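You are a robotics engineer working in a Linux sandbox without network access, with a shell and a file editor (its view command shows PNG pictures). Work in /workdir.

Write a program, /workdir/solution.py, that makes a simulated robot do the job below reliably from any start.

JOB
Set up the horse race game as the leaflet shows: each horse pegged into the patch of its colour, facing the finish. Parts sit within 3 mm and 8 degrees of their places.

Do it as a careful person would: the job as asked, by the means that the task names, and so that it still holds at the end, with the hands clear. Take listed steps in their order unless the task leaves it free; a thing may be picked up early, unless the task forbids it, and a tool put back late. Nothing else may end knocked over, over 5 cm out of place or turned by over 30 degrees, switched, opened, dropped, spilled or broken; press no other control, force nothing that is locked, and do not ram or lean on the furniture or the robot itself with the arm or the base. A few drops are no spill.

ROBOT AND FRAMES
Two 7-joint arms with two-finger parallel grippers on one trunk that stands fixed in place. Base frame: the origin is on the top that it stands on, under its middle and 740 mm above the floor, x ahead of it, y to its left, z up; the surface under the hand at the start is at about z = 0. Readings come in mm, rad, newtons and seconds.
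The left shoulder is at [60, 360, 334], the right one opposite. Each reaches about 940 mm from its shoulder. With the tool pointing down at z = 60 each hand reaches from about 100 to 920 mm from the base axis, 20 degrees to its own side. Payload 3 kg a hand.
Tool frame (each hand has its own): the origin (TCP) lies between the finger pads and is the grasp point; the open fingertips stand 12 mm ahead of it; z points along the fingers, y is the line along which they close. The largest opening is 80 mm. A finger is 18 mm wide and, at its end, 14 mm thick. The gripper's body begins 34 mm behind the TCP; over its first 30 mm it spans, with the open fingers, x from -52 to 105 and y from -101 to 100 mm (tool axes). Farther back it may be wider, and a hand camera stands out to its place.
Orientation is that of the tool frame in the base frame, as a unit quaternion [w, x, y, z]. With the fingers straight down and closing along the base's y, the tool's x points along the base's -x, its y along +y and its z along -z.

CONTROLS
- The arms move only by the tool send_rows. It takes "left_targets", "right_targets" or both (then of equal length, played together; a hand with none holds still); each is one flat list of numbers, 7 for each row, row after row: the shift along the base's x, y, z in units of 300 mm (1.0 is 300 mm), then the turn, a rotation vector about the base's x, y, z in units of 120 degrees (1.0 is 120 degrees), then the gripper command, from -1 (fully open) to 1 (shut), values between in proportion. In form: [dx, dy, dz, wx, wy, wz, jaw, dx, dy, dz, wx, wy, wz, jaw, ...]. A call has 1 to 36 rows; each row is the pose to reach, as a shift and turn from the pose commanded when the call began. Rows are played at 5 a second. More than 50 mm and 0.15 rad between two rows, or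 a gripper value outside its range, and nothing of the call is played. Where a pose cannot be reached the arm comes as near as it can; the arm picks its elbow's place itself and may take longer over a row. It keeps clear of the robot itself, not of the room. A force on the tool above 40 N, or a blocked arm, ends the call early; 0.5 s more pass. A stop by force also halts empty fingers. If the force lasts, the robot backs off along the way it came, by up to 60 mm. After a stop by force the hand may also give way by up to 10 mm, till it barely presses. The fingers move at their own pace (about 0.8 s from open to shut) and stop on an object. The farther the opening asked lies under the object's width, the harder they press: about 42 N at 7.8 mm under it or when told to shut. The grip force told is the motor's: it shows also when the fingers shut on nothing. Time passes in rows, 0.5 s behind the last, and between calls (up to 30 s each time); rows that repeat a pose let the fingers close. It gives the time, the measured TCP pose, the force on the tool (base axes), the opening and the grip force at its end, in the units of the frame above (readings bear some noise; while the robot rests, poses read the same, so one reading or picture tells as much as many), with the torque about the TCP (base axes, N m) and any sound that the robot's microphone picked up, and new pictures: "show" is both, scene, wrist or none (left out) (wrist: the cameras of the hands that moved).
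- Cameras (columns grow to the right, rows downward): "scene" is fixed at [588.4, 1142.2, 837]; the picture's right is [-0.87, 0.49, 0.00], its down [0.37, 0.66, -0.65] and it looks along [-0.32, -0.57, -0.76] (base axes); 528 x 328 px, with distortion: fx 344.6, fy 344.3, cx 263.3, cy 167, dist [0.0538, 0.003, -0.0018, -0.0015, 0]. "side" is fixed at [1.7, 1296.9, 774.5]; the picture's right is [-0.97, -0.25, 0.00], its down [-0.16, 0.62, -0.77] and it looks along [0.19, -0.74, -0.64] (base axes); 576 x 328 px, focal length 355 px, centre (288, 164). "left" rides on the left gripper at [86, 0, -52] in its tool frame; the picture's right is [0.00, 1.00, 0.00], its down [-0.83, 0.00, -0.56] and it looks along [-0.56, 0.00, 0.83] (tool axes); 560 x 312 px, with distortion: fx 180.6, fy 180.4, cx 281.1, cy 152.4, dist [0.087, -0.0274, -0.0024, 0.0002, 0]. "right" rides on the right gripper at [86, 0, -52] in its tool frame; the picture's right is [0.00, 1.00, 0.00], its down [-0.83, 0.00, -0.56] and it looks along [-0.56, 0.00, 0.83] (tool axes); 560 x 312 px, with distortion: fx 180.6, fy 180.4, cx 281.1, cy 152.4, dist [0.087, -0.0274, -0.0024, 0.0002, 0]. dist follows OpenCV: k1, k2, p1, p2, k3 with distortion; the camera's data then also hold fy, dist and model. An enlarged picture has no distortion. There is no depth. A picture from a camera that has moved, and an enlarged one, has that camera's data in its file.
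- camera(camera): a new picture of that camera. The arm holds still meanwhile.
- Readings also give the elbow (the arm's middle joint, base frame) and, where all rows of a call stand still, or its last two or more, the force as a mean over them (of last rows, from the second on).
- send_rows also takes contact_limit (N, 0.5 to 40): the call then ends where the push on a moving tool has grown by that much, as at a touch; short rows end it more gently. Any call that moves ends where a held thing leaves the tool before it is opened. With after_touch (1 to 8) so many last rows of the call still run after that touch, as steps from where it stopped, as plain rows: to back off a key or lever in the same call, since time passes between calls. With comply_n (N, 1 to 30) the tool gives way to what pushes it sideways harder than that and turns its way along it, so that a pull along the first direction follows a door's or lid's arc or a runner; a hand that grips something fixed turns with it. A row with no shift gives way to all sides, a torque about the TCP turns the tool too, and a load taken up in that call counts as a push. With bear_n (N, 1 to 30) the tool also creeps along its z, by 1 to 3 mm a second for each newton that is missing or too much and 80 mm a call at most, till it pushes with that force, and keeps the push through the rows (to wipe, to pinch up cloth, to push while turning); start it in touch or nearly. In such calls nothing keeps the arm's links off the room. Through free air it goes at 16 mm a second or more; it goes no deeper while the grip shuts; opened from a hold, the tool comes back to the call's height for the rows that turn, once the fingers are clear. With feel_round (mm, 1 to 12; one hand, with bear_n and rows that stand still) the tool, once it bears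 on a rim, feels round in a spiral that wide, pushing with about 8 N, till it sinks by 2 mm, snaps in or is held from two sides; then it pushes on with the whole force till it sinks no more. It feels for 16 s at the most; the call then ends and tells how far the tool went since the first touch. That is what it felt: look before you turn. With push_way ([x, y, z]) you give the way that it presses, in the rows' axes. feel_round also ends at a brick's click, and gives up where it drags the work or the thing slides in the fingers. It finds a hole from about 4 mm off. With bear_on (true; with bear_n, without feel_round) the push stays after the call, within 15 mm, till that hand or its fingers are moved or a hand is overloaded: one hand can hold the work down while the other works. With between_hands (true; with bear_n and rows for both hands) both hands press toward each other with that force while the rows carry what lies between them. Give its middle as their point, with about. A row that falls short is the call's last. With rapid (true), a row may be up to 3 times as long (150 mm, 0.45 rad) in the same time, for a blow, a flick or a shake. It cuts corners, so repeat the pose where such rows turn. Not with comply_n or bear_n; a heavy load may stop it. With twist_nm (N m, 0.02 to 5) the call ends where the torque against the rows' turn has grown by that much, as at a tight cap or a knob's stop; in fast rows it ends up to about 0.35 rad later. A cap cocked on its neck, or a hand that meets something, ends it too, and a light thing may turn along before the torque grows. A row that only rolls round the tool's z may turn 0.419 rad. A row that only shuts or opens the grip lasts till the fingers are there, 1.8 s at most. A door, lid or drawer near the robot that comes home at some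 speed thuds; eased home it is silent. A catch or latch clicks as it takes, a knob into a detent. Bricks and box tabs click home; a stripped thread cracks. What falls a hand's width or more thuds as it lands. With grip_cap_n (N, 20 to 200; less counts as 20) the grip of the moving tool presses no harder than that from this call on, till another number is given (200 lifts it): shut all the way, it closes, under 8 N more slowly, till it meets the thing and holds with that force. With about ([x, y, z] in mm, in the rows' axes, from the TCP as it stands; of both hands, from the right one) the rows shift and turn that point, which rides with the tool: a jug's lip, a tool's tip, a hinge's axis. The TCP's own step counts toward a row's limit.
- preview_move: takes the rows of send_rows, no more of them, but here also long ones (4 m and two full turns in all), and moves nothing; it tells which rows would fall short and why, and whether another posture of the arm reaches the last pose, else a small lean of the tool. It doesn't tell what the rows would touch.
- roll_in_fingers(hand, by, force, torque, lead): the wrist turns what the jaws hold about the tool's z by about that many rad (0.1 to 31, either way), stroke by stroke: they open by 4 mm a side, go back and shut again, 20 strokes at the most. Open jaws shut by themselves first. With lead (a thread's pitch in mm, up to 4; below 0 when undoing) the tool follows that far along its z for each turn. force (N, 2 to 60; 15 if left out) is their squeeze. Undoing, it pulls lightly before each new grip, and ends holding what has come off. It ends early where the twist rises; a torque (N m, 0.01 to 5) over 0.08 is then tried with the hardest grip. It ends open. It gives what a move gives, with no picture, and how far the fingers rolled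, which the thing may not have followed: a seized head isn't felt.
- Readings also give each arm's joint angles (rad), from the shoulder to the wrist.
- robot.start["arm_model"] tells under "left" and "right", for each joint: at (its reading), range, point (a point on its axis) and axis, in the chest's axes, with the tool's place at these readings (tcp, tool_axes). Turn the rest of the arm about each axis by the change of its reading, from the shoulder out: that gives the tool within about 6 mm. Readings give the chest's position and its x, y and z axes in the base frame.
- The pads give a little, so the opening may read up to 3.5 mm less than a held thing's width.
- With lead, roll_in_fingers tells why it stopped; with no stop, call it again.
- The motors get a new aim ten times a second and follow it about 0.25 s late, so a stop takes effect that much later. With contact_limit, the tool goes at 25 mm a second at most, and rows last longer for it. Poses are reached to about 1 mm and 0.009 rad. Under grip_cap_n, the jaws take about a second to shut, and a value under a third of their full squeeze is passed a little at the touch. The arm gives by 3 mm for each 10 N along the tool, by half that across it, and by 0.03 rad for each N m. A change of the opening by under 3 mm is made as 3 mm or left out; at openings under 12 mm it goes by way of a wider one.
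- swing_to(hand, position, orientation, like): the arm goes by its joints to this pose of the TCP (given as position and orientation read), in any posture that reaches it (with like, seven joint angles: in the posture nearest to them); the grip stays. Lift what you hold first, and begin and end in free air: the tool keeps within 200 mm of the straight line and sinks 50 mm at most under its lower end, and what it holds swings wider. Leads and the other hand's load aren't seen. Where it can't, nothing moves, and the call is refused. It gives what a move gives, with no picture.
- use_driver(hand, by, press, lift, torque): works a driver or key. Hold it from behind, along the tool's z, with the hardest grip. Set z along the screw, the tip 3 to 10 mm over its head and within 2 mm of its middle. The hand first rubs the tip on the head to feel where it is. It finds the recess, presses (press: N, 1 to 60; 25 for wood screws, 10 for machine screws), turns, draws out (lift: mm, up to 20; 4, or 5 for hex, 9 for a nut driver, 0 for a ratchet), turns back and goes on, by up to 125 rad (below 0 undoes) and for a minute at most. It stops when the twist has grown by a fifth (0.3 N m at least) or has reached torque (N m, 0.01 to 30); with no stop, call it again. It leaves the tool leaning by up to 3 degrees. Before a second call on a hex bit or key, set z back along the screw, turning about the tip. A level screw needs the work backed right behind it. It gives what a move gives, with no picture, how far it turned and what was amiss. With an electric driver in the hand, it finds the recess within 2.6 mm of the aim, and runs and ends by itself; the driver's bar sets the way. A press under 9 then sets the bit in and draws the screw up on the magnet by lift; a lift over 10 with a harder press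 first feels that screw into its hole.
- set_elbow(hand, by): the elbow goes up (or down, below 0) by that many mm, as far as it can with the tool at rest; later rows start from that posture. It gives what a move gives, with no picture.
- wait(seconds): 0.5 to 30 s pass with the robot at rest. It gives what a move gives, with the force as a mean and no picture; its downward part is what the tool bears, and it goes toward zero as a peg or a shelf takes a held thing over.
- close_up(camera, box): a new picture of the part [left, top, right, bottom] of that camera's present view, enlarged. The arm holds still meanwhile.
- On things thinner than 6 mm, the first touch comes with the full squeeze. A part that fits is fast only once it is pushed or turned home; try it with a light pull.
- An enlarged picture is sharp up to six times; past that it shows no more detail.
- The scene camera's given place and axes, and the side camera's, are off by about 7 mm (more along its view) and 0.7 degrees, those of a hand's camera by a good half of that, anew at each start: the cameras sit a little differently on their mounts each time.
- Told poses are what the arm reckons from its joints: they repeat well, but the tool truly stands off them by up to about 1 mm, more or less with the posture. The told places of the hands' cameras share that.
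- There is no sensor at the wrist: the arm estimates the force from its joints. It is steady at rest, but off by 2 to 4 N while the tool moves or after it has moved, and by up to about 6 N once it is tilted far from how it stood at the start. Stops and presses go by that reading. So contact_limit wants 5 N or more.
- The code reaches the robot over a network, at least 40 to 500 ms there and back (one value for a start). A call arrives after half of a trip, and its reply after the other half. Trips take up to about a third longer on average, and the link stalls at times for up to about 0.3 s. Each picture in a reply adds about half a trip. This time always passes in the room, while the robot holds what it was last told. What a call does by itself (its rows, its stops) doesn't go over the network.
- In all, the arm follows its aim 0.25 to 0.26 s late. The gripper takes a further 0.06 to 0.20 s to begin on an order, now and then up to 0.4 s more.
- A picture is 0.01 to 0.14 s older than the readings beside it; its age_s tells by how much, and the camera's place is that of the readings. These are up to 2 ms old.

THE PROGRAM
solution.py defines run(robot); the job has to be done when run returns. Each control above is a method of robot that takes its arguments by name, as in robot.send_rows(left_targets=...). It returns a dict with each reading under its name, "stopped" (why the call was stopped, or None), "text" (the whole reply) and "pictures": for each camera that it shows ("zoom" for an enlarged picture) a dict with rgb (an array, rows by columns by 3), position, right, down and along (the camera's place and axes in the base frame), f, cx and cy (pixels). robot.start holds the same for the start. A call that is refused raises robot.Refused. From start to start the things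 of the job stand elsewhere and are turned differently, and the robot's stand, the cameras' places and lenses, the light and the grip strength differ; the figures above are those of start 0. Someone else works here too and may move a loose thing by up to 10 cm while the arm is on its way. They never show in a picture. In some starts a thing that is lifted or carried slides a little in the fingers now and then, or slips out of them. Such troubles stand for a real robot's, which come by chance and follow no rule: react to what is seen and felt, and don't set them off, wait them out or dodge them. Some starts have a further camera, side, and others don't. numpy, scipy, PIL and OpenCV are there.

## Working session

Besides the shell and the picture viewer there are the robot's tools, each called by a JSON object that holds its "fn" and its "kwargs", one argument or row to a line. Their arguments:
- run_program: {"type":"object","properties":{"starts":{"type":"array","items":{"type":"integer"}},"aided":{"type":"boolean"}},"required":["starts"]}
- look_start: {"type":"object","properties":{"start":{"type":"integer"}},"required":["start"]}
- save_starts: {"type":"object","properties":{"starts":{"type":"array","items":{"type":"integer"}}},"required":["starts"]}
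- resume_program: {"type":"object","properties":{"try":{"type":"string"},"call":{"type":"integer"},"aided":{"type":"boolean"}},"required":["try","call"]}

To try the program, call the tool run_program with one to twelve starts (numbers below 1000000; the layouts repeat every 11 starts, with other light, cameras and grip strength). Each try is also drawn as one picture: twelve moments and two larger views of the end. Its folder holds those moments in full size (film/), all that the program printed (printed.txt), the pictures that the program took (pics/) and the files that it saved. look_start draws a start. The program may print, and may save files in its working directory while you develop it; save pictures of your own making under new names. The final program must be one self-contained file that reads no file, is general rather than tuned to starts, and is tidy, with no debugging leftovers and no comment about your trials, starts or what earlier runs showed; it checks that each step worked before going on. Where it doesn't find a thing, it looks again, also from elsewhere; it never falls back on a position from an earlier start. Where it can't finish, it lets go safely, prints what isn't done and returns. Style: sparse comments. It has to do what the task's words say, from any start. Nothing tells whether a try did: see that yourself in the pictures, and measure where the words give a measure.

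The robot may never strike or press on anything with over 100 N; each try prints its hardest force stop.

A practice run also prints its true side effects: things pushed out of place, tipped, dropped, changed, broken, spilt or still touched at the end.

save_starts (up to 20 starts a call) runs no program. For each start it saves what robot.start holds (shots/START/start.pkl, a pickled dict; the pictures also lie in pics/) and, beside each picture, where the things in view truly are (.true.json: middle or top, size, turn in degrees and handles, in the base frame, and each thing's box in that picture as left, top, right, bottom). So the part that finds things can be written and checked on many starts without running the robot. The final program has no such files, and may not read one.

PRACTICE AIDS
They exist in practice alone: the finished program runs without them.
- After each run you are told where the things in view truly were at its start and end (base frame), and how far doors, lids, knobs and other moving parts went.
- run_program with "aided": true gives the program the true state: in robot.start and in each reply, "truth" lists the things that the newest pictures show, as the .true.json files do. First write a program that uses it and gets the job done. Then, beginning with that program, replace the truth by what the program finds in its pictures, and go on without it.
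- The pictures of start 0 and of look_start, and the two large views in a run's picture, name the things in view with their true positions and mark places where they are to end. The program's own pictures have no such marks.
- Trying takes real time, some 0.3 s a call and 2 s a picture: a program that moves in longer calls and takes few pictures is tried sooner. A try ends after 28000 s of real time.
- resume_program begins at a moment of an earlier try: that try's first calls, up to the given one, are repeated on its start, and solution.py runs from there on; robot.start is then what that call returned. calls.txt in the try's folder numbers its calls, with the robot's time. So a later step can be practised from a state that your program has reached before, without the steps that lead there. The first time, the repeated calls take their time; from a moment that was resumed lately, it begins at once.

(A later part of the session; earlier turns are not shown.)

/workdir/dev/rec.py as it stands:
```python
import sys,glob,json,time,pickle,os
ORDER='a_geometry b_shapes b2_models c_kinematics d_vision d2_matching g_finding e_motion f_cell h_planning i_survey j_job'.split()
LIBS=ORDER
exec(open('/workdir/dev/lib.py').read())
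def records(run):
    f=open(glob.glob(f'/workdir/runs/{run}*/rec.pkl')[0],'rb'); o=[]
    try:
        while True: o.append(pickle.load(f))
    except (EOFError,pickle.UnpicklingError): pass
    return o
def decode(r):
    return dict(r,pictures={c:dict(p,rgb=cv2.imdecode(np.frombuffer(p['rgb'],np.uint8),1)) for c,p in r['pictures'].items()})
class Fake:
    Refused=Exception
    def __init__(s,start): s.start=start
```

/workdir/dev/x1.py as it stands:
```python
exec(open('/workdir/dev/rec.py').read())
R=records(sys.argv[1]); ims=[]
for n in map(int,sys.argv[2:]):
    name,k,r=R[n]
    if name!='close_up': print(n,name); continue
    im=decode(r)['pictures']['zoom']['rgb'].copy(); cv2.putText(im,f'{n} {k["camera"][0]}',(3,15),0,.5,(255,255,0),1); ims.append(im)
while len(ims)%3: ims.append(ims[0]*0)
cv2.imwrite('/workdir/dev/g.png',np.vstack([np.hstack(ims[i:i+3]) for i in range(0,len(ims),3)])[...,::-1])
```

```bash
cd /workdir; grep -n "DROP" runs/043_start1/log.txt; awk '/DROP beam/{f=1} f' runs/043_start1/log.txt | cut -c1-230 | head -70; echo ...; tail -50 runs/043_start1/log.txt | cut -c1-230
```

```text
29:  86  162.2   64 DROP fence 55 [351.3  -8.6 120.8] [-0.8  0.   0.6]
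68: 126  255.2  112 DROP post -30 [408.4  35.1 146.8] [0.5 0.1 0.9]
143: 234  484.3  195 DROP beam 55 [ 419.4 -113.4  102.3] [-0.1  0.8  0.6]
 234  484.3  195 DROP beam 55 [ 419.4 -113.4  102.3] [-0.1  0.8  0.6]
 236  487.2  195 HALT in pick the beam slipped out
 236  487.2  195 HUNT beam
 243  492.7  196 tour [array([531.6, 160.2, 354.3]), array([523.8, 153.3, 377.5])]
 248  495.2  196 tour [array([ 551.3, -111.1,  378.3])]
 248  495.2  197     FLIP fence ['is_doubtful'] [353.3 -45.7  25. ] [-0.7 -0.7  0. ]
 248  495.2  197    doubtful fence
 248  495.2  197     seat post False False 0.00 0.00 | true [-0.   1.3  0. ] yaw -144.0 tilt 0
 248  495.2  197     seat post False False 0.00 0.00 | true [-0.   0.1  0. ] yaw 1.0 tilt 0
 248  495.2  197     seat beam False False 0.32 0.32 0.32 0.32 | true [  68.  -276.8 -102. ] yaw 98.0 tilt 90
 248  495.2  199    search beam [(1.25, 429, -118, 8), (0.8, 428, -114, 13), (0.59, 429, -123, 8), (0.4, 435, -116, 13)]
 248  495.2  201    search post [(0.48, 411, -124, 8), (0.45, 409, -123, 8), (0.45, 413, -122, 8), (0.36, 412, -124, 8), (0.36, 369, -133, 48)]
 248  495.2  219    tumbled post [(0.36, 314, -140, 3, 91), (0.35, 315, -139, 3, 92), (0.35, 310, -140, 1, 87), (0.35, 310, -140, 1, 86)]
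 248  495.2  238    tumbled post [(0.36, 314, -140, 3, 91), (0.35, 315, -139, 3, 92), (0.35, 310, -140, 1, 87), (0.35, 310, -140, 1, 86)]
 248  495.2  246    search fence [(0.8, 366, -34, 25), (0.69, 361, -39, 25), (0.56, 363, -37, 40), (0.55, 362, -37, 25), (0.4, 319, -123, 5)]
 248  495.2  263     FLIP fence ['tumbled_finds'] [353.5 -45.6  25.9] [-0.7 -0.7  0. ]
 248  495.2  263     FLIP fence ['tumbled_finds'] [353.6 -45.5  25.9] [-0.7 -0.7  0. ]
 248  495.2  263     FLIP fence ['tumbled_finds'] [354.  -45.1  26. ] [-0.7 -0.7 -0.1]
 248  495.2  263     FLIP fence ['tumbled_finds'] [353.4 -45.7  25.7] [-0.7 -0.7  0.1]
 248  495.2  264     FLIP fence ['tumbled_finds'] [353.7 -45.4  25.8] [-0.7 -0.7 -0. ]
 248  495.2  264     FLIP fence ['tumbled_finds'] [353.6 -45.5  25.8] [-0.7 -0.7  0. ]
 248  495.2  264    tumbled fence [(0.61, 361, -39, 25, 87), (0.61, 361, -39, 25, 87), (0.6, 361, -39, 26, 90), (0.6, 361, -39, 26, 89)]
 248  495.2  264 stock; missing ['post', 'post'] True
 248  495.2  264  found beam [ 428.5 -117.9    8. ] tilt 90 0 | true [ 0.5  0.9 -0. ] yaw 98.0 tilt 90
 248  495.2  264 HUNT post
 253  529.4  265 tour [array([ 462.1, -141.9,  354.8])]
 256  533.0  265 tour [array([201.3, -32.4, 377.9])]
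 256  533.0  266     seat post True True 0.67 0.52 | true [-0.   1.3  0. ] yaw -144.0 tilt 0
 256  533.0  266     seat post True True 0.59 0.44 | true [-0.   0.1  0. ] yaw 1.0 tilt 0
 256  533.0  266 stock; missing [] True
 256  533.0  266  found post [483.  159.7  60. ] tilt 0 0 | true [-0.   1.3  0. ] yaw -144.0 tilt 0
 256  533.0  267  plan beam [ 428.5 -117.9    8. ] 7.5 [l c0.3 tilt0 roll0 at[-30.  -8.  13.] w26+14] <meet [431. 210. 193.] w16> [r c0.1 tilt0 roll0 at[-55.   0.  14.] w16+7]
 256  533.0  267   pick
 263  550.7  268     fit inspect beam 0.84 [ 2.   0.8 -1.2  0.   0.1  0. ] yaw 1.9 tilt 90.0 | true [-1.5  0.1  1.2] yaw 98.0 tilt 90
 265  555.5  268    closed True 25.2 26
 267  557.0  270     gauge 0.32 0.32 0.32 0.32 0.52 0.32 0.32 0.32 n68 0.52 SLID [2.6 0.6 6.8] [ 0.1  4.1 -0. ] tilt 90.2 | true [-2.9  0.   7.9] yaw 98.0 tilt 90
 267  557.0  271  plan beam [ 431.9 -118.    60.1] 5.7 <meet [431. 214. 196.] w16> [r c0.1 tilt0 roll0 at[-55.   0.  14.] w16+7]
 267  557.0  271   hand_over
 276  576.1  273     FLIP beam ['gauge'] [402.9 211.8 186.3] [ 0.2  0.6 -0.7]
 276  576.1  273     gauge 0.48 0.48 0.47 0.48 0.35 0.48 0.32 0.32 n68 0.53 SLID [ 0.  26.1 -0.4] [179.5  -0.2 -13.3] tilt 137.1 | true [-0.7  7.2  4.9] yaw -110.0 tilt 43
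 276  576.1  274  plan beam [401.7 211.8 186.1] 5.7 <meet [352. 239. 196.] w16> [r c0.1 tilt0 roll0 at[-55.   0.  14.] w16+7]
 276  576.1  274   hand_over
 286  601.8  277     gauge 0.40 0.32 0.29 0.43 0.35 0.32 0.32 0.32 n68 0.43  [0. 0. 0.] [ 0. -0. -0.] tilt 42.5 | true [4.1 4.2 5.8] yaw -105.0 tilt 137
 287  601.8  277     fit hand_over beam 0.25 [ 0.3 -0.3 -1.4 -0.1 -0.2 -0.1] yaw -19.0 tilt 42.5 | true [3.7 4.4 7.2] yaw -105.0 tilt 137
 288  606.9  277    rows r 3 [423.7 187.4 200.7] F [0.2 1.6 0.8] w 29.9  the force on the tool changed by as much as was a
 289  609.8  277 HALT in hand_over the beam was not handed over
 289  609.8  278  plan beam [376.2 221.2 183.3] 5.7 <meet [279. 257. 196.] w16> [r c0.1 tilt0 roll0 at[-55.   0.  14.] w16+7]
 289  609.8  278   hand_over
 300  632.3  281     gauge 0.43 0.43 0.54 0.43 0.32 0.44 0.32 0.32 n68 0.59 SLID [16.9  0.5 -2.4] [-0.1 -1.  -1.3] tilt 42.5 | true [ 15.4 -13.3   4.4] yaw -140.0 tilt 138
 300  632.3  282  plan beam [279.6 242.3 186.6] 5.9 <meet [287. 252. 190.] w16> [r c0.2 tilt15 roll0 at[-55.   0.  14.] w16+7]
 300  632.3  282   hand_over
 313  662.7  284     gauge 0.61 0.62 0.63 0.62 0.46 0.61 0.63 0.32 n8 0.63  [ 0.2  0.  -0.1] [-0.1  0.   0. ] tilt 46.3 | true [ 11.9 -13.9   8.1] yaw -137.0 tilt 133
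 314  662.7  284     fit hand_over beam 0.21 [-1.   1.4 -1.6 -0.  -0.1 -0.4] yaw -60.1 tilt 46.4 | true [ 12.9 -15.3   9.7] yaw -137.0 tilt 133
 315  666.0  284    rows r 3 [298.4 176.4 209.7] F [ 2.7  0.9 -0.1] w 29.9  the force on the tool changed by as much as was a
 316  669.0  284 HALT in hand_over the beam was not handed over
 316  669.0  285  plan beam [287.  237.8 180.6] 5.9 <meet [451. 238. 260.] w16> [r c0.2 tilt15 roll0 at[-55.   0.  14.] w16+7]
 316  669.0  285   hand_over
 326  688.2  286     gauge 0.54 0.56 0.58 0.56 0.52 0.54 0.32 0.32 n8 0.58  [ 0.2 -0.1 -0.2] [-0.1  0.1  0.1] tilt 46.6 | true [18.6 -4.8  7.7] yaw -102.0 tilt 133
 327  688.2  286     fit hand_over beam 0.29 [-0.1  0.8 -1.  -0.1  0.   0.2] yaw -24.4 tilt 46.5 | true [17.7 -5.6  8.7] yaw -102.0 tilt 133
 328  691.7  286    rows r 3 [505.3 185.  279. ] F [1.9 1.3 0. ] w 29.9  the force on the tool changed by as much as was a
 329  694.6  286 HALT in hand_over the beam was not handed over
 329  694.6  286 SET ASIDE
 337  715.1  289 HUNT beam
 342  718.1  290 tour [array([376.5, 634.8, 375.6])]
 345  722.5  290 tour [array([396.7, 369. , 353.7])]
 345  722.5  290     seat post False False 0.00 0.00 | true [-0.   1.3  0. ] yaw -144.0 tilt 0
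 345  722.5  290     seat post False False 0.00 0.00 | true [-0.   0.1  0. ] yaw 1.0 tilt 0
 345  722.5  290     seat beam False False 0.00 0.00 0.00 0.00 | true [ 202.   497.2 -102. ] yaw -14.0 tilt 90
 345  722.5  292    search beam [(0.9, 563, 657, 8), (0.77, 562, 658, 13)]
 345  722.5  292    search post [(0.44, 572, 679, 8), (0.23, 547, 628, 8), (0.17, 549, 679, 8), (0.16, 545, 663, 8), (0.16, 546, 668, 8)]
...
 713 1431.9  414     fit hand_over beam 0.26 [ 0.9 -0.3 -2.  -0.2 -0.2 -0.3] yaw -57.6 tilt 45.4 | true [ 9.5 -5.   8.6] yaw -133.0 tilt 135
 714 1436.8  414    rows r 3 [476.4  75.7 274.4] F [2.1 1.7 2.3] w 29.9  the force on the tool changed by as much as was a
 715 1439.8  414 HALT in hand_over the beam was not handed over
 715 1439.8  414 SET ASIDE
 723 1460.6  417 HUNT beam
 728 1463.8  417 tour [array([375.9, 634.7, 375.4])]
 731 1468.1  417 tour [array([396.6, 369.9, 354.1])]
 731 1468.1  418     seat post False False 0.00 0.00 | true [-0.   1.3  0. ] yaw -144.0 tilt 0
 731 1468.1  418     seat post False False 0.00 0.00 | true [-0.   0.1  0. ] yaw 1.0 tilt 0
 731 1468.1  418     seat beam False False 0.00 0.00 0.00 0.00 | true [ 198.   489.2 -102. ] yaw -12.0 tilt 90
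 731 1468.1  419    search beam [(0.91, 558, 649, 8), (0.77, 557, 650, 13), (0.61, 562, 647, 8)]
 731 1468.1  420    search post [(0.44, 559, 673, 8), (0.38, 548, 618, 8), (0.26, 543, 624, 8), (0.17, 545, 676, 8), (0.16, 541, 656, 8)]
 731 1468.1  420 stock; missing ['post', 'post'] True
 731 1468.1  420  found beam [558.5 648.9   8. ] tilt 90 1 | true [0.5 0.1 0. ] yaw -12.0 tilt 90
 731 1468.1  420 HUNT post
 738 1473.2  420 tour [array([273.3,  97.3, 375.4])]
 743 1478.2  421 tour [array([376.3, 356.1, 375.2])]
 743 1478.2  421     seat post True True 0.55 0.44 | true [-0.   1.3  0. ] yaw -144.0 tilt 0
 743 1478.2  421     seat post True True 0.68 0.72 | true [-0.   0.1  0. ] yaw 1.0 tilt 0
 743 1478.2  421 stock; missing [] True
 743 1478.2  421  found post [483.  159.7  60. ] tilt 0 0 | true [-0.   1.3  0. ] yaw -144.0 tilt 0
 743 1478.2  423  plan beam [558.5 648.9   8. ] 7.9 [l c0.3 tilt0 roll-0 at[-55.   8.  13.] w26+14] <meet [344. 251. 184.] w16> [r c0.2 tilt15 roll0 at[-55.   0.  14.] w16+7]
 743 1478.2  423   pick
 748 1487.9  423     fit inspect beam 0.78 [ 0.6 -1.1 -0.7 -0.1  0.  -0.3] yaw 77.5 tilt 90.0 | true [-0.1  1.2  0.7] yaw -12.0 tilt 90
 748 1487.9  423     fit inspect beam 0.44 [ 0.   4.7 -0.  -0.  -0.  -0.4] yaw 77.4 tilt 0.0 | true [ 1.7 -6.  -5. ] yaw -12.0 tilt 90
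 750 1493.1  423    closed True 25.2 26
 752 1494.6  423     gauge 0.57 0.86 0.85 0.86 0.86 0.86 0.86 0.86 n8 0.86 SLID [-6.6  0.5  1.1] [0.1 0.1 0.2] tilt 89.9 | true [-0.8 -6.   1.6] yaw -7.0 tilt 90
 752 1494.6  424  plan beam [558.8 655.   66.4] 5.8 <meet [453. 265. 192.] w16> [r c0.1 tilt0 roll0 at[-55.   0.  14.] w16+7]
 752 1494.6  424   hand_over
 760 1511.1  425     gauge 0.71 0.72 0.73 0.72 0.73 0.71 0.72 0.35 n8 0.73  [-0.3 -0.  -0. ] [ 0.1  0.  -0.1] tilt 44.3 | true [ 4.2 -3.8  1.4] yaw -144.0 tilt 44
 761 1511.1  425     fit hand_over beam 0.82 [ 5.2 -2.2 -0.2  0.1  0.3 -0.1] yaw -54.4 tilt 44.0 | true [-1.  -1.6  1.6] yaw -144.0 tilt 44
 763 1516.6  425    closed True 15.8 16
 768 1526.5  426     gauge 0.83 0.83 0.83 0.83 0.83 0.83 0.83 0.83 n8 0.83  [0.1 0.2 0.2] [0.1 0.1 0.1] tilt 44.1 | true [-0.2 -1.5  1.7] yaw -144.0 tilt 44
 768 1526.5  426  plan beam [480.2 219.5 184.3] 0.1 [r c0.1 tilt0 roll0 at[55.  0. 14.] w17+7]
 768 1526.5  426   place
 771 1529.8  426     gauge 0.75 0.77 0.76 0.77 0.77 0.76 0.76 0.76 n8 0.77  [ 0.3  0.5 -0.4] [-0.1 -0.3 -0. ] tilt 0.3 | true [0.8 1.6 1.3] yaw -90.0 tilt 0
 771 1529.8  426     fit aim board 0.69 [-0.5  0.5 -0.5 -0.1  0.   0.1] yaw -89.9 tilt 0.1 | true [ 0.3 -0.3  0.5] yaw -90.0 tilt 0
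 773 1533.2  426     gauge 0.77 0.77 0.77 0.77 0.77 0.77 0.77 0.77 n8 0.77  [ 0.3  0.3 -0. ] [ 0.1 -0.1  0. ] tilt 0.3 | true [0.5 1.2 1.7] yaw -90.0 tilt 0
 773 1533.2  426     fit aim board 0.69 [ 0.1 -0.2 -0.2  0.   0.  -0. ] yaw -90.0 tilt 0.0 | true [ 0.2 -0.1  0.2] yaw -90.0 tilt 0
 775 1536.0  427     gauge 0.82 0.46 0.51 0.70 0.71 0.56 0.47 n7 0.82  [0.3 0.2 0.1] [ 0.2 -0.   0. ] tilt 0.2 | true [0.5 0.4 1.9] yaw -90.0 tilt 0
 775 1536.0  427    INSERT True -1.0 [-0.2  0.9 -1.6]
 778 1539.4  427     seat beam True True 0.82 0.47 0.69 0.66 | true [0.2 0.9 0. ] yaw -90.0 tilt 0
 778 1539.4  427 REVIEW
 783 1541.9  427 tour [array([526.6, 105.9, 378. ])]
 783 1541.9  427     fit review board 0.73 [-0.1  0.2  0.   0.  -0.  -0.1] yaw -90.1 tilt 0.0 | true [ 0.3 -0.3  0. ] yaw -90.0 tilt 0
 783 1541.9  427     seat fence True True 0.67 0.44 0.53 0.55 | true [-0.7  0.8  0. ] yaw -90.0 tilt 0
 783 1541.9  427     seat post True True 0.66 0.65 | true [0.2 0.8 0. ] yaw -144.0 tilt 0
 783 1541.9  427     seat post True True 0.66 0.56 | true [ 0.2 -0.1  0. ] yaw 1.0 tilt 0
 783 1541.9  428     seat beam True True 0.78 0.67 0.68 0.75 | true [0.2 0.9 0. ] yaw -90.0 tilt 0
 785 1549.9  428 end
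```

```bash
cd /workdir; python dev/x1.py 043_start1 263 267 276 286 287 300 313 314 326 748 752 760; awk '/DROP beam/{f=1} f' runs/043_start1/log.txt | grep "plan beam\|gauge\|HALT\|fit hand" | cut -c1-210 | sed -n '18,90p'
```

```text
 326  688.2  286     gauge 0.54 0.56 0.58 0.56 0.52 0.54 0.32 0.32 n8 0.58  [ 0.2 -0.1 -0.2] [-0.1  0.1  0.1] tilt 46.6 | true [18.6 -4.8  7.7] yaw -102.0 tilt 133
 327  688.2  286     fit hand_over beam 0.29 [-0.1  0.8 -1.  -0.1  0.   0.2] yaw -24.4 tilt 46.5 | true [17.7 -5.6  8.7] yaw -102.0 tilt 133
 329  694.6  286 HALT in hand_over the beam was not handed over
 365  751.6  314  plan beam [563.1 656.9   8. ] 7.9 [l c0.8 tilt15 roll-0 at[-32.   8.  13.] w26+14] <meet [463. 260. 199.] w16> [r c0.1 tilt0 roll0 at[-55.   0.  14.] w16+7]
 374  777.5  316     gauge 0.32 0.32 0.32 0.32 0.32 0.32 0.32 0.32 n68 0.53 SLID [ 4.3  1.1 -4.1] [-0.2 20.3  2.2] tilt 90.7 | true [ 1.7  3.4 -3.2] yaw -72.0 tilt 90
 376  780.6  317     gauge 0.54 0.54 0.54 0.50 0.50 0.55 0.54 0.38 n8 0.55  [-0.   0.1 -0.2] [0.  0.1 0.1] tilt 90.7 | true [ 2.7  3.1 -3.8] yaw -168.0 tilt 90
 376  780.6  317  plan beam [560.3 653.9 131.8] 6.0 <meet [455. 257. 192.] w16> [r c0.1 tilt0 roll0 at[-55.   0.  14.] w16+7]
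 384  795.3  318     gauge 0.57 0.58 0.58 0.55 0.58 0.57 0.57 0.35 n8 0.58  [-0.   0.   0.2] [-0.  -0.1 -0. ] tilt 44.3 | true [-4.3  2.8 -2.9] yaw -162.0 tilt 44
 385  795.3  318     fit hand_over beam 0.18 [-0.3  0.7 -0.1 -0.2 -0.2  0.3] yaw -47.9 tilt 44.4 | true [-3.1  2.1 -2.8] yaw -162.0 tilt 44
 387  802.0  318 HALT in hand_over the beam was not handed over
 387  802.0  319  plan beam [469.6 227.9 181.7] 6.0 <meet [437. 210. 262.] w16> [r c0.1 tilt0 roll0 at[-55.   0.  14.] w16+7]
 401  831.3  322     gauge 0.52 0.51 0.53 0.50 0.54 0.51 0.50 0.30 n68 0.58 SLID [ 2.8 -0.8  6.4] [-0.   5.   0.5] tilt 44.6 | true [-7.6 -0.3  1.6] yaw -92.0 tilt 44
 401  831.3  323  plan beam [475.6 209.3 248.4] 5.9 <meet [436. 210. 263.] w16> [r c0.1 tilt0 roll0 at[-55.   0.  14.] w16+7]
 410  851.2  324     gauge 0.56 0.56 0.58 0.57 0.41 0.56 0.53 0.48 n8 0.58  [ 0.2  0.  -0.1] [ 0. -0. -0.] tilt 44.3 | true [-8.   0.2  1.8] yaw -92.0 tilt 44
 411  851.2  324     fit hand_over beam 0.26 [-1.4 -1.1  0.7  0.  -0.1  0.3] yaw 25.4 tilt 44.3 | true [-6.6  1.3  1.1] yaw -92.0 tilt 44
 413  858.0  324 HALT in hand_over the beam was not handed over
 413  858.0  325  plan beam [474.2 211.5 246.1] 5.9 <meet [275. 258. 193.] w16> [r c0.1 tilt0 roll0 at[-55.   0.  14.] w16+7]
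 428  889.8  327     gauge 0.55 0.53 0.56 0.56 0.49 0.56 0.56 0.51 n8 0.56  [ 0.1 -0.2  0.4] [ 0.  -0.2 -0.2] tilt 44.1 | true [-1.9  7.7  2.2] yaw -162.0 tilt 44
 429  889.8  327     fit hand_over beam 0.21 [ 0.2  1.5  0.3  0.2  0.4 -0.3] yaw -45.0 tilt 43.9 | true [-2.1  6.2  1.9] yaw -162.0 tilt 44
 431  896.4  328 HALT in hand_over the beam was not handed over
 431  896.4  328  plan beam [288.3 223.4 177.2] 5.8 <meet [348. 237. 263.] w16> [r c0.1 tilt0 roll0 at[-55.   0.  14.] w16+7]
 446  927.2  330     gauge 0.54 0.54 0.54 0.55 0.43 0.54 0.49 0.50 n8 0.55  [ 0.  -0.1  0. ] [ 0.   0.1 -0.1] tilt 44.2 | true [-5.8  4.7  2.3] yaw -127.0 tilt 44
 447  927.2  330     fit hand_over beam 0.25 [-0.5 -1.3 -0.2 -0.1 -0.1  0. ] yaw -9.5 tilt 44.2 | true [-5.3  6.   1.6] yaw -127.0 tilt 44
 449  933.9  330 HALT in hand_over the beam was not handed over
 476  972.8  338  plan beam [556.9 635.3   8. ] 7.8 [l c0.8 tilt0 roll0 at[ 0.  8. 13.] w26+14] <meet [467. 245. 188.] w16> [r c0.2 tilt15 roll0 at[-55.   0.  14.] w16+7]
 484  987.5  340     FLIP beam ['gauge'] [557.  634.4  71.3] [-1.   0.2  0. ]
 484  987.5  340     gauge 0.32 0.32 0.32 0.32 0.32 0.32 0.32 0.32 n68 0.44 SLID [-0.  26.7 -3.2] [-178.8   -3.3   17.4] tilt 89.5 | true [ 0.3  1.2 -3.2] yaw -135.0 tilt 90
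 484  987.5  341  plan beam [555.7 633.8  71.2] 5.8 <meet [289. 246. 191.] w16> [r c0.2 tilt15 roll0 at[-55.   0.  14.] w16+7]
 494 1007.6  342     gauge 0.55 0.58 0.57 0.51 0.37 0.55 0.54 0.43 n8 0.58  [0.  0.3 0.6] [ 0.  -0.2 -0.5] tilt 44.8 | true [-2.1 -0.2 -1.3] yaw -135.0 tilt 135
 495 1007.6  342     fit hand_over beam 0.24 [ 0.6 -0.   0.4  0.2  0.1 -0. ] yaw 117.4 tilt 44.7 | true [-2.6 -0.2 -1.7] yaw -135.0 tilt 135
 497 1014.2  342 HALT in hand_over the beam was not handed over
 497 1014.2  343  plan beam [287.7 244.7 184.2] 5.8 <meet [379. 246. 191.] w16> [r c0.2 tilt15 roll0 at[-55.   0.  14.] w16+7]
 507 1033.3  345     gauge 0.52 0.53 0.54 0.50 0.37 0.53 0.51 0.43 n68 0.55  [0.2 0.2 0.8] [ 0.  -0.3 -0.6] tilt 45.0 | true [-2.4 -0.7 -0.6] yaw -134.0 tilt 135
 508 1033.3  345     fit hand_over beam 0.21 [-0.   0.8  0.   0.5  0.2 -0.6] yaw 116.8 tilt 45.0 | true [-2.4 -1.6 -0.7] yaw -134.0 tilt 135
 510 1041.0  345 HALT in hand_over the beam was not handed over
 510 1041.0  346  plan beam [377.  245.  184.8] 5.8 <meet [456. 235. 261.] w16> [r c0.2 tilt15 roll0 at[-55.   0.  14.] w16+7]
 519 1058.5  347     gauge 0.57 0.60 0.59 0.54 0.37 0.59 0.50 0.32 n8 0.60  [0.2 0.2 1. ] [ 0.1 -0.4 -0.6] tilt 45.0 | true [-1.  -1.9 -0.9] yaw -99.0 tilt 135
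 520 1058.5  347     fit hand_over beam 0.24 [ 0.5  0.8 -0.3 -0.1 -0.2  0.2] yaw 152.7 tilt 45.0 | true [-1.4 -2.7 -0.7] yaw -99.0 tilt 135
 522 1065.0  347 HALT in hand_over the beam was not handed over
 522 1065.0  348  plan beam [455.9 233.6 253.7] 5.8 <meet [469. 136. 261.] w16> [r c0.2 tilt15 roll0 at[-55.   0.  14.] w16+7]
 531 1080.8  349     gauge 0.52 0.54 0.53 0.46 0.37 0.54 0.51 0.32 n8 0.54  [0.  0.3 0.3] [ 0.1 -0.1 -0.5] tilt 44.9 | true [-3.2 -0.9 -1.2] yaw -134.0 tilt 136
 532 1080.8  349     fit hand_over beam 0.19 [ 0.   0.1  0.3 -0.2 -0.1  0.3] yaw 117.9 tilt 44.9 | true [-3.3 -1.  -1.6] yaw -134.0 tilt 136
 534 1087.3  349 HALT in hand_over the beam was not handed over
 567 1137.8  367  plan beam [580.7 613.8   8. ] 7.3 [l c0.3 tilt0 roll-0 at[ 0.  8. 13.] w26+14] <meet [467. 245. 188.] w16> [r c0.2 tilt15 roll0 at[-55.   0.  14.] w16+7]
 576 1160.1  369     FLIP beam ['gauge'] [575.3 602.5  61.6] [ 0.9 -0.5 -0. ]
 576 1160.1  369     gauge 0.32 0.32 0.32 0.32 0.32 0.32 0.32 0.32 n68 0.54 SLID [10.1 25.6  6.1] [-179.8   -1.     8.1] tilt 90.3 | true [6.6 9.9 7.3] yaw -151.0 tilt 90
 576 1160.1  370  plan beam [574.4 603.1  61.7] 5.8 <meet [292. 244. 192.] w16> [r c0.2 tilt15 roll0 at[-55.   0.  14.] w16+7]
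 586 1181.1  371     gauge 0.52 0.54 0.56 0.53 0.51 0.54 0.34 0.29 n8 0.56  [ 0.  -0.1 -0.3] [-0.   0.1 -0.1] tilt 45.3 | true [10.5 -5.7  6.3] yaw -133.0 tilt 135
 587 1181.1  371     fit hand_over beam 0.30 [ 1.6  0.7 -1.7 -0.2 -0.2 -0.2] yaw 123.0 tilt 45.3 | true [ 8.9 -6.4  8. ] yaw -133.0 tilt 135
 589 1187.6  371 HALT in hand_over the beam was not handed over
 589 1187.6  372  plan beam [279.1 244.3 179.8] 5.8 <meet [382. 244. 192.] w16> [r c0.2 tilt15 roll0 at[-55.   0.  14.] w16+7]
 599 1208.1  375     gauge 0.47 0.50 0.50 0.48 0.40 0.50 0.50 0.28 n68 0.52  [ 0.1 -0.1 -0.4] [-0.   0.1 -0. ] tilt 45.3 | true [10.6 -5.3  6. ] yaw -134.0 tilt 135
 600 1208.1  375     fit hand_over beam 0.30 [ 1.5 -0.7 -1.5 -0.1 -0.1 -0.3] yaw 122.5 tilt 45.4 | true [ 9.1 -4.7  7.5] yaw -134.0 tilt 135
 602 1215.8  375 HALT in hand_over the beam was not handed over
 602 1215.8  375  plan beam [368.7 245.3 180.3] 5.8 <meet [461. 235. 262.] w16> [r c0.2 tilt15 roll0 at[-55.   0.  14.] w16+7]
 611 1233.2  376     gauge 0.54 0.56 0.56 0.55 0.49 0.54 0.56 0.28 n8 0.56  [ 0.1 -0.1 -0.5] [-0.   0.2 -0.1] tilt 45.4 | true [11.8  0.9  5.8] yaw -98.0 tilt 135
 612 1233.2  376     fit hand_over beam 0.34 [ 2.6  0.5 -1.2 -0.1 -0.4  0.2] yaw 158.2 tilt 45.5 | true [9.2 0.4 7. ] yaw -98.0 tilt 135
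 614 1239.6  376 HALT in hand_over the beam was not handed over
 614 1239.6  377  plan beam [449.7 228.8 250.5] 5.8 <meet [472. 133. 262.] w16> [r c0.2 tilt15 roll0 at[-55.   0.  14.] w16+7]
 623 1257.3  378     gauge 0.53 0.54 0.55 0.51 0.50 0.53 0.53 0.27 n8 0.55  [ 0.  -0.  -0.5] [-0.   0.2 -0. ] tilt 45.3 | true [10.3 -6.5  6. ] yaw -133.0 tilt 135
 624 1257.3  378     fit hand_over beam 0.26 [ 1.  -0.4 -1.8 -0.3 -0.3 -0.3] yaw 122.6 tilt 45.4 | true [ 9.3 -6.1  7.8] yaw -133.0 tilt 135
 626 1265.1  378 HALT in hand_over the beam was not handed over
 656 1303.5  402  plan beam [588.7 623.3   8. ] 7.3 [l c0.3 tilt0 roll-0 at[-0. -8. 13.] w26+14] <meet [467. 245. 188.] w16> [r c0.2 tilt15 roll0 at[-55.   0.  14.] w16+7]
 665 1335.7  404     FLIP beam ['gauge'] [582.  614.1  60.1] [ 0.8 -0.6 -0. ]
 665 1335.7  404     gauge 0.32 0.32 0.28 0.32 0.32 0.32 0.32 0.32 n68 0.52 SLID [ 9.6 25.5  6.9] [179.8   1.1  -8.5] tilt 90.0 | true [6.9 9.8 7.2] yaw 163.0 tilt 90
 665 1335.7  404  plan beam [581.1 614.2  59.8] 5.8 <meet [292. 244. 192.] w16> [r c0.2 tilt15 roll0 at[-55.   0.  14.] w16+7]
 675 1356.5  406     gauge 0.53 0.54 0.55 0.53 0.48 0.53 0.37 0.28 n8 0.55  [ 0.  -0.  -0.4] [-0.   0.1 -0.1] tilt 45.3 | true [10.5 -4.6  6.6] yaw -133.0 tilt 135
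 676 1356.5  406     fit hand_over beam 0.29 [ 2.1  0.3 -1.9 -0.1 -0.1 -0.1] yaw -57.2 tilt 45.4 | true [ 8.4 -4.9  8.5] yaw -133.0 tilt 135
 678 1363.0  406 HALT in hand_over the beam was not handed over
 678 1363.0  407  plan beam [279.  244.3 179.9] 5.8 <meet [382. 244. 192.] w16> [r c0.2 tilt15 roll0 at[-55.   0.  14.] w16+7]
 688 1383.5  409     gauge 0.49 0.53 0.53 0.51 0.48 0.50 0.50 0.28 n68 0.53  [ 0.1 -0.1 -0.5] [-0.   0.1 -0.1] tilt 45.2 | true [10.4 -5.5  6.2] yaw -133.0 tilt 135
 689 1383.5  409     fit hand_over beam 0.31 [ 1.1 -0.6 -2.3 -0.3 -0.3 -0.2] yaw -57.5 tilt 45.4 | true [ 9.3 -4.9  8.5] yaw -133.0 tilt 135
 691 1391.4  409 HALT in hand_over the beam was not handed over
```

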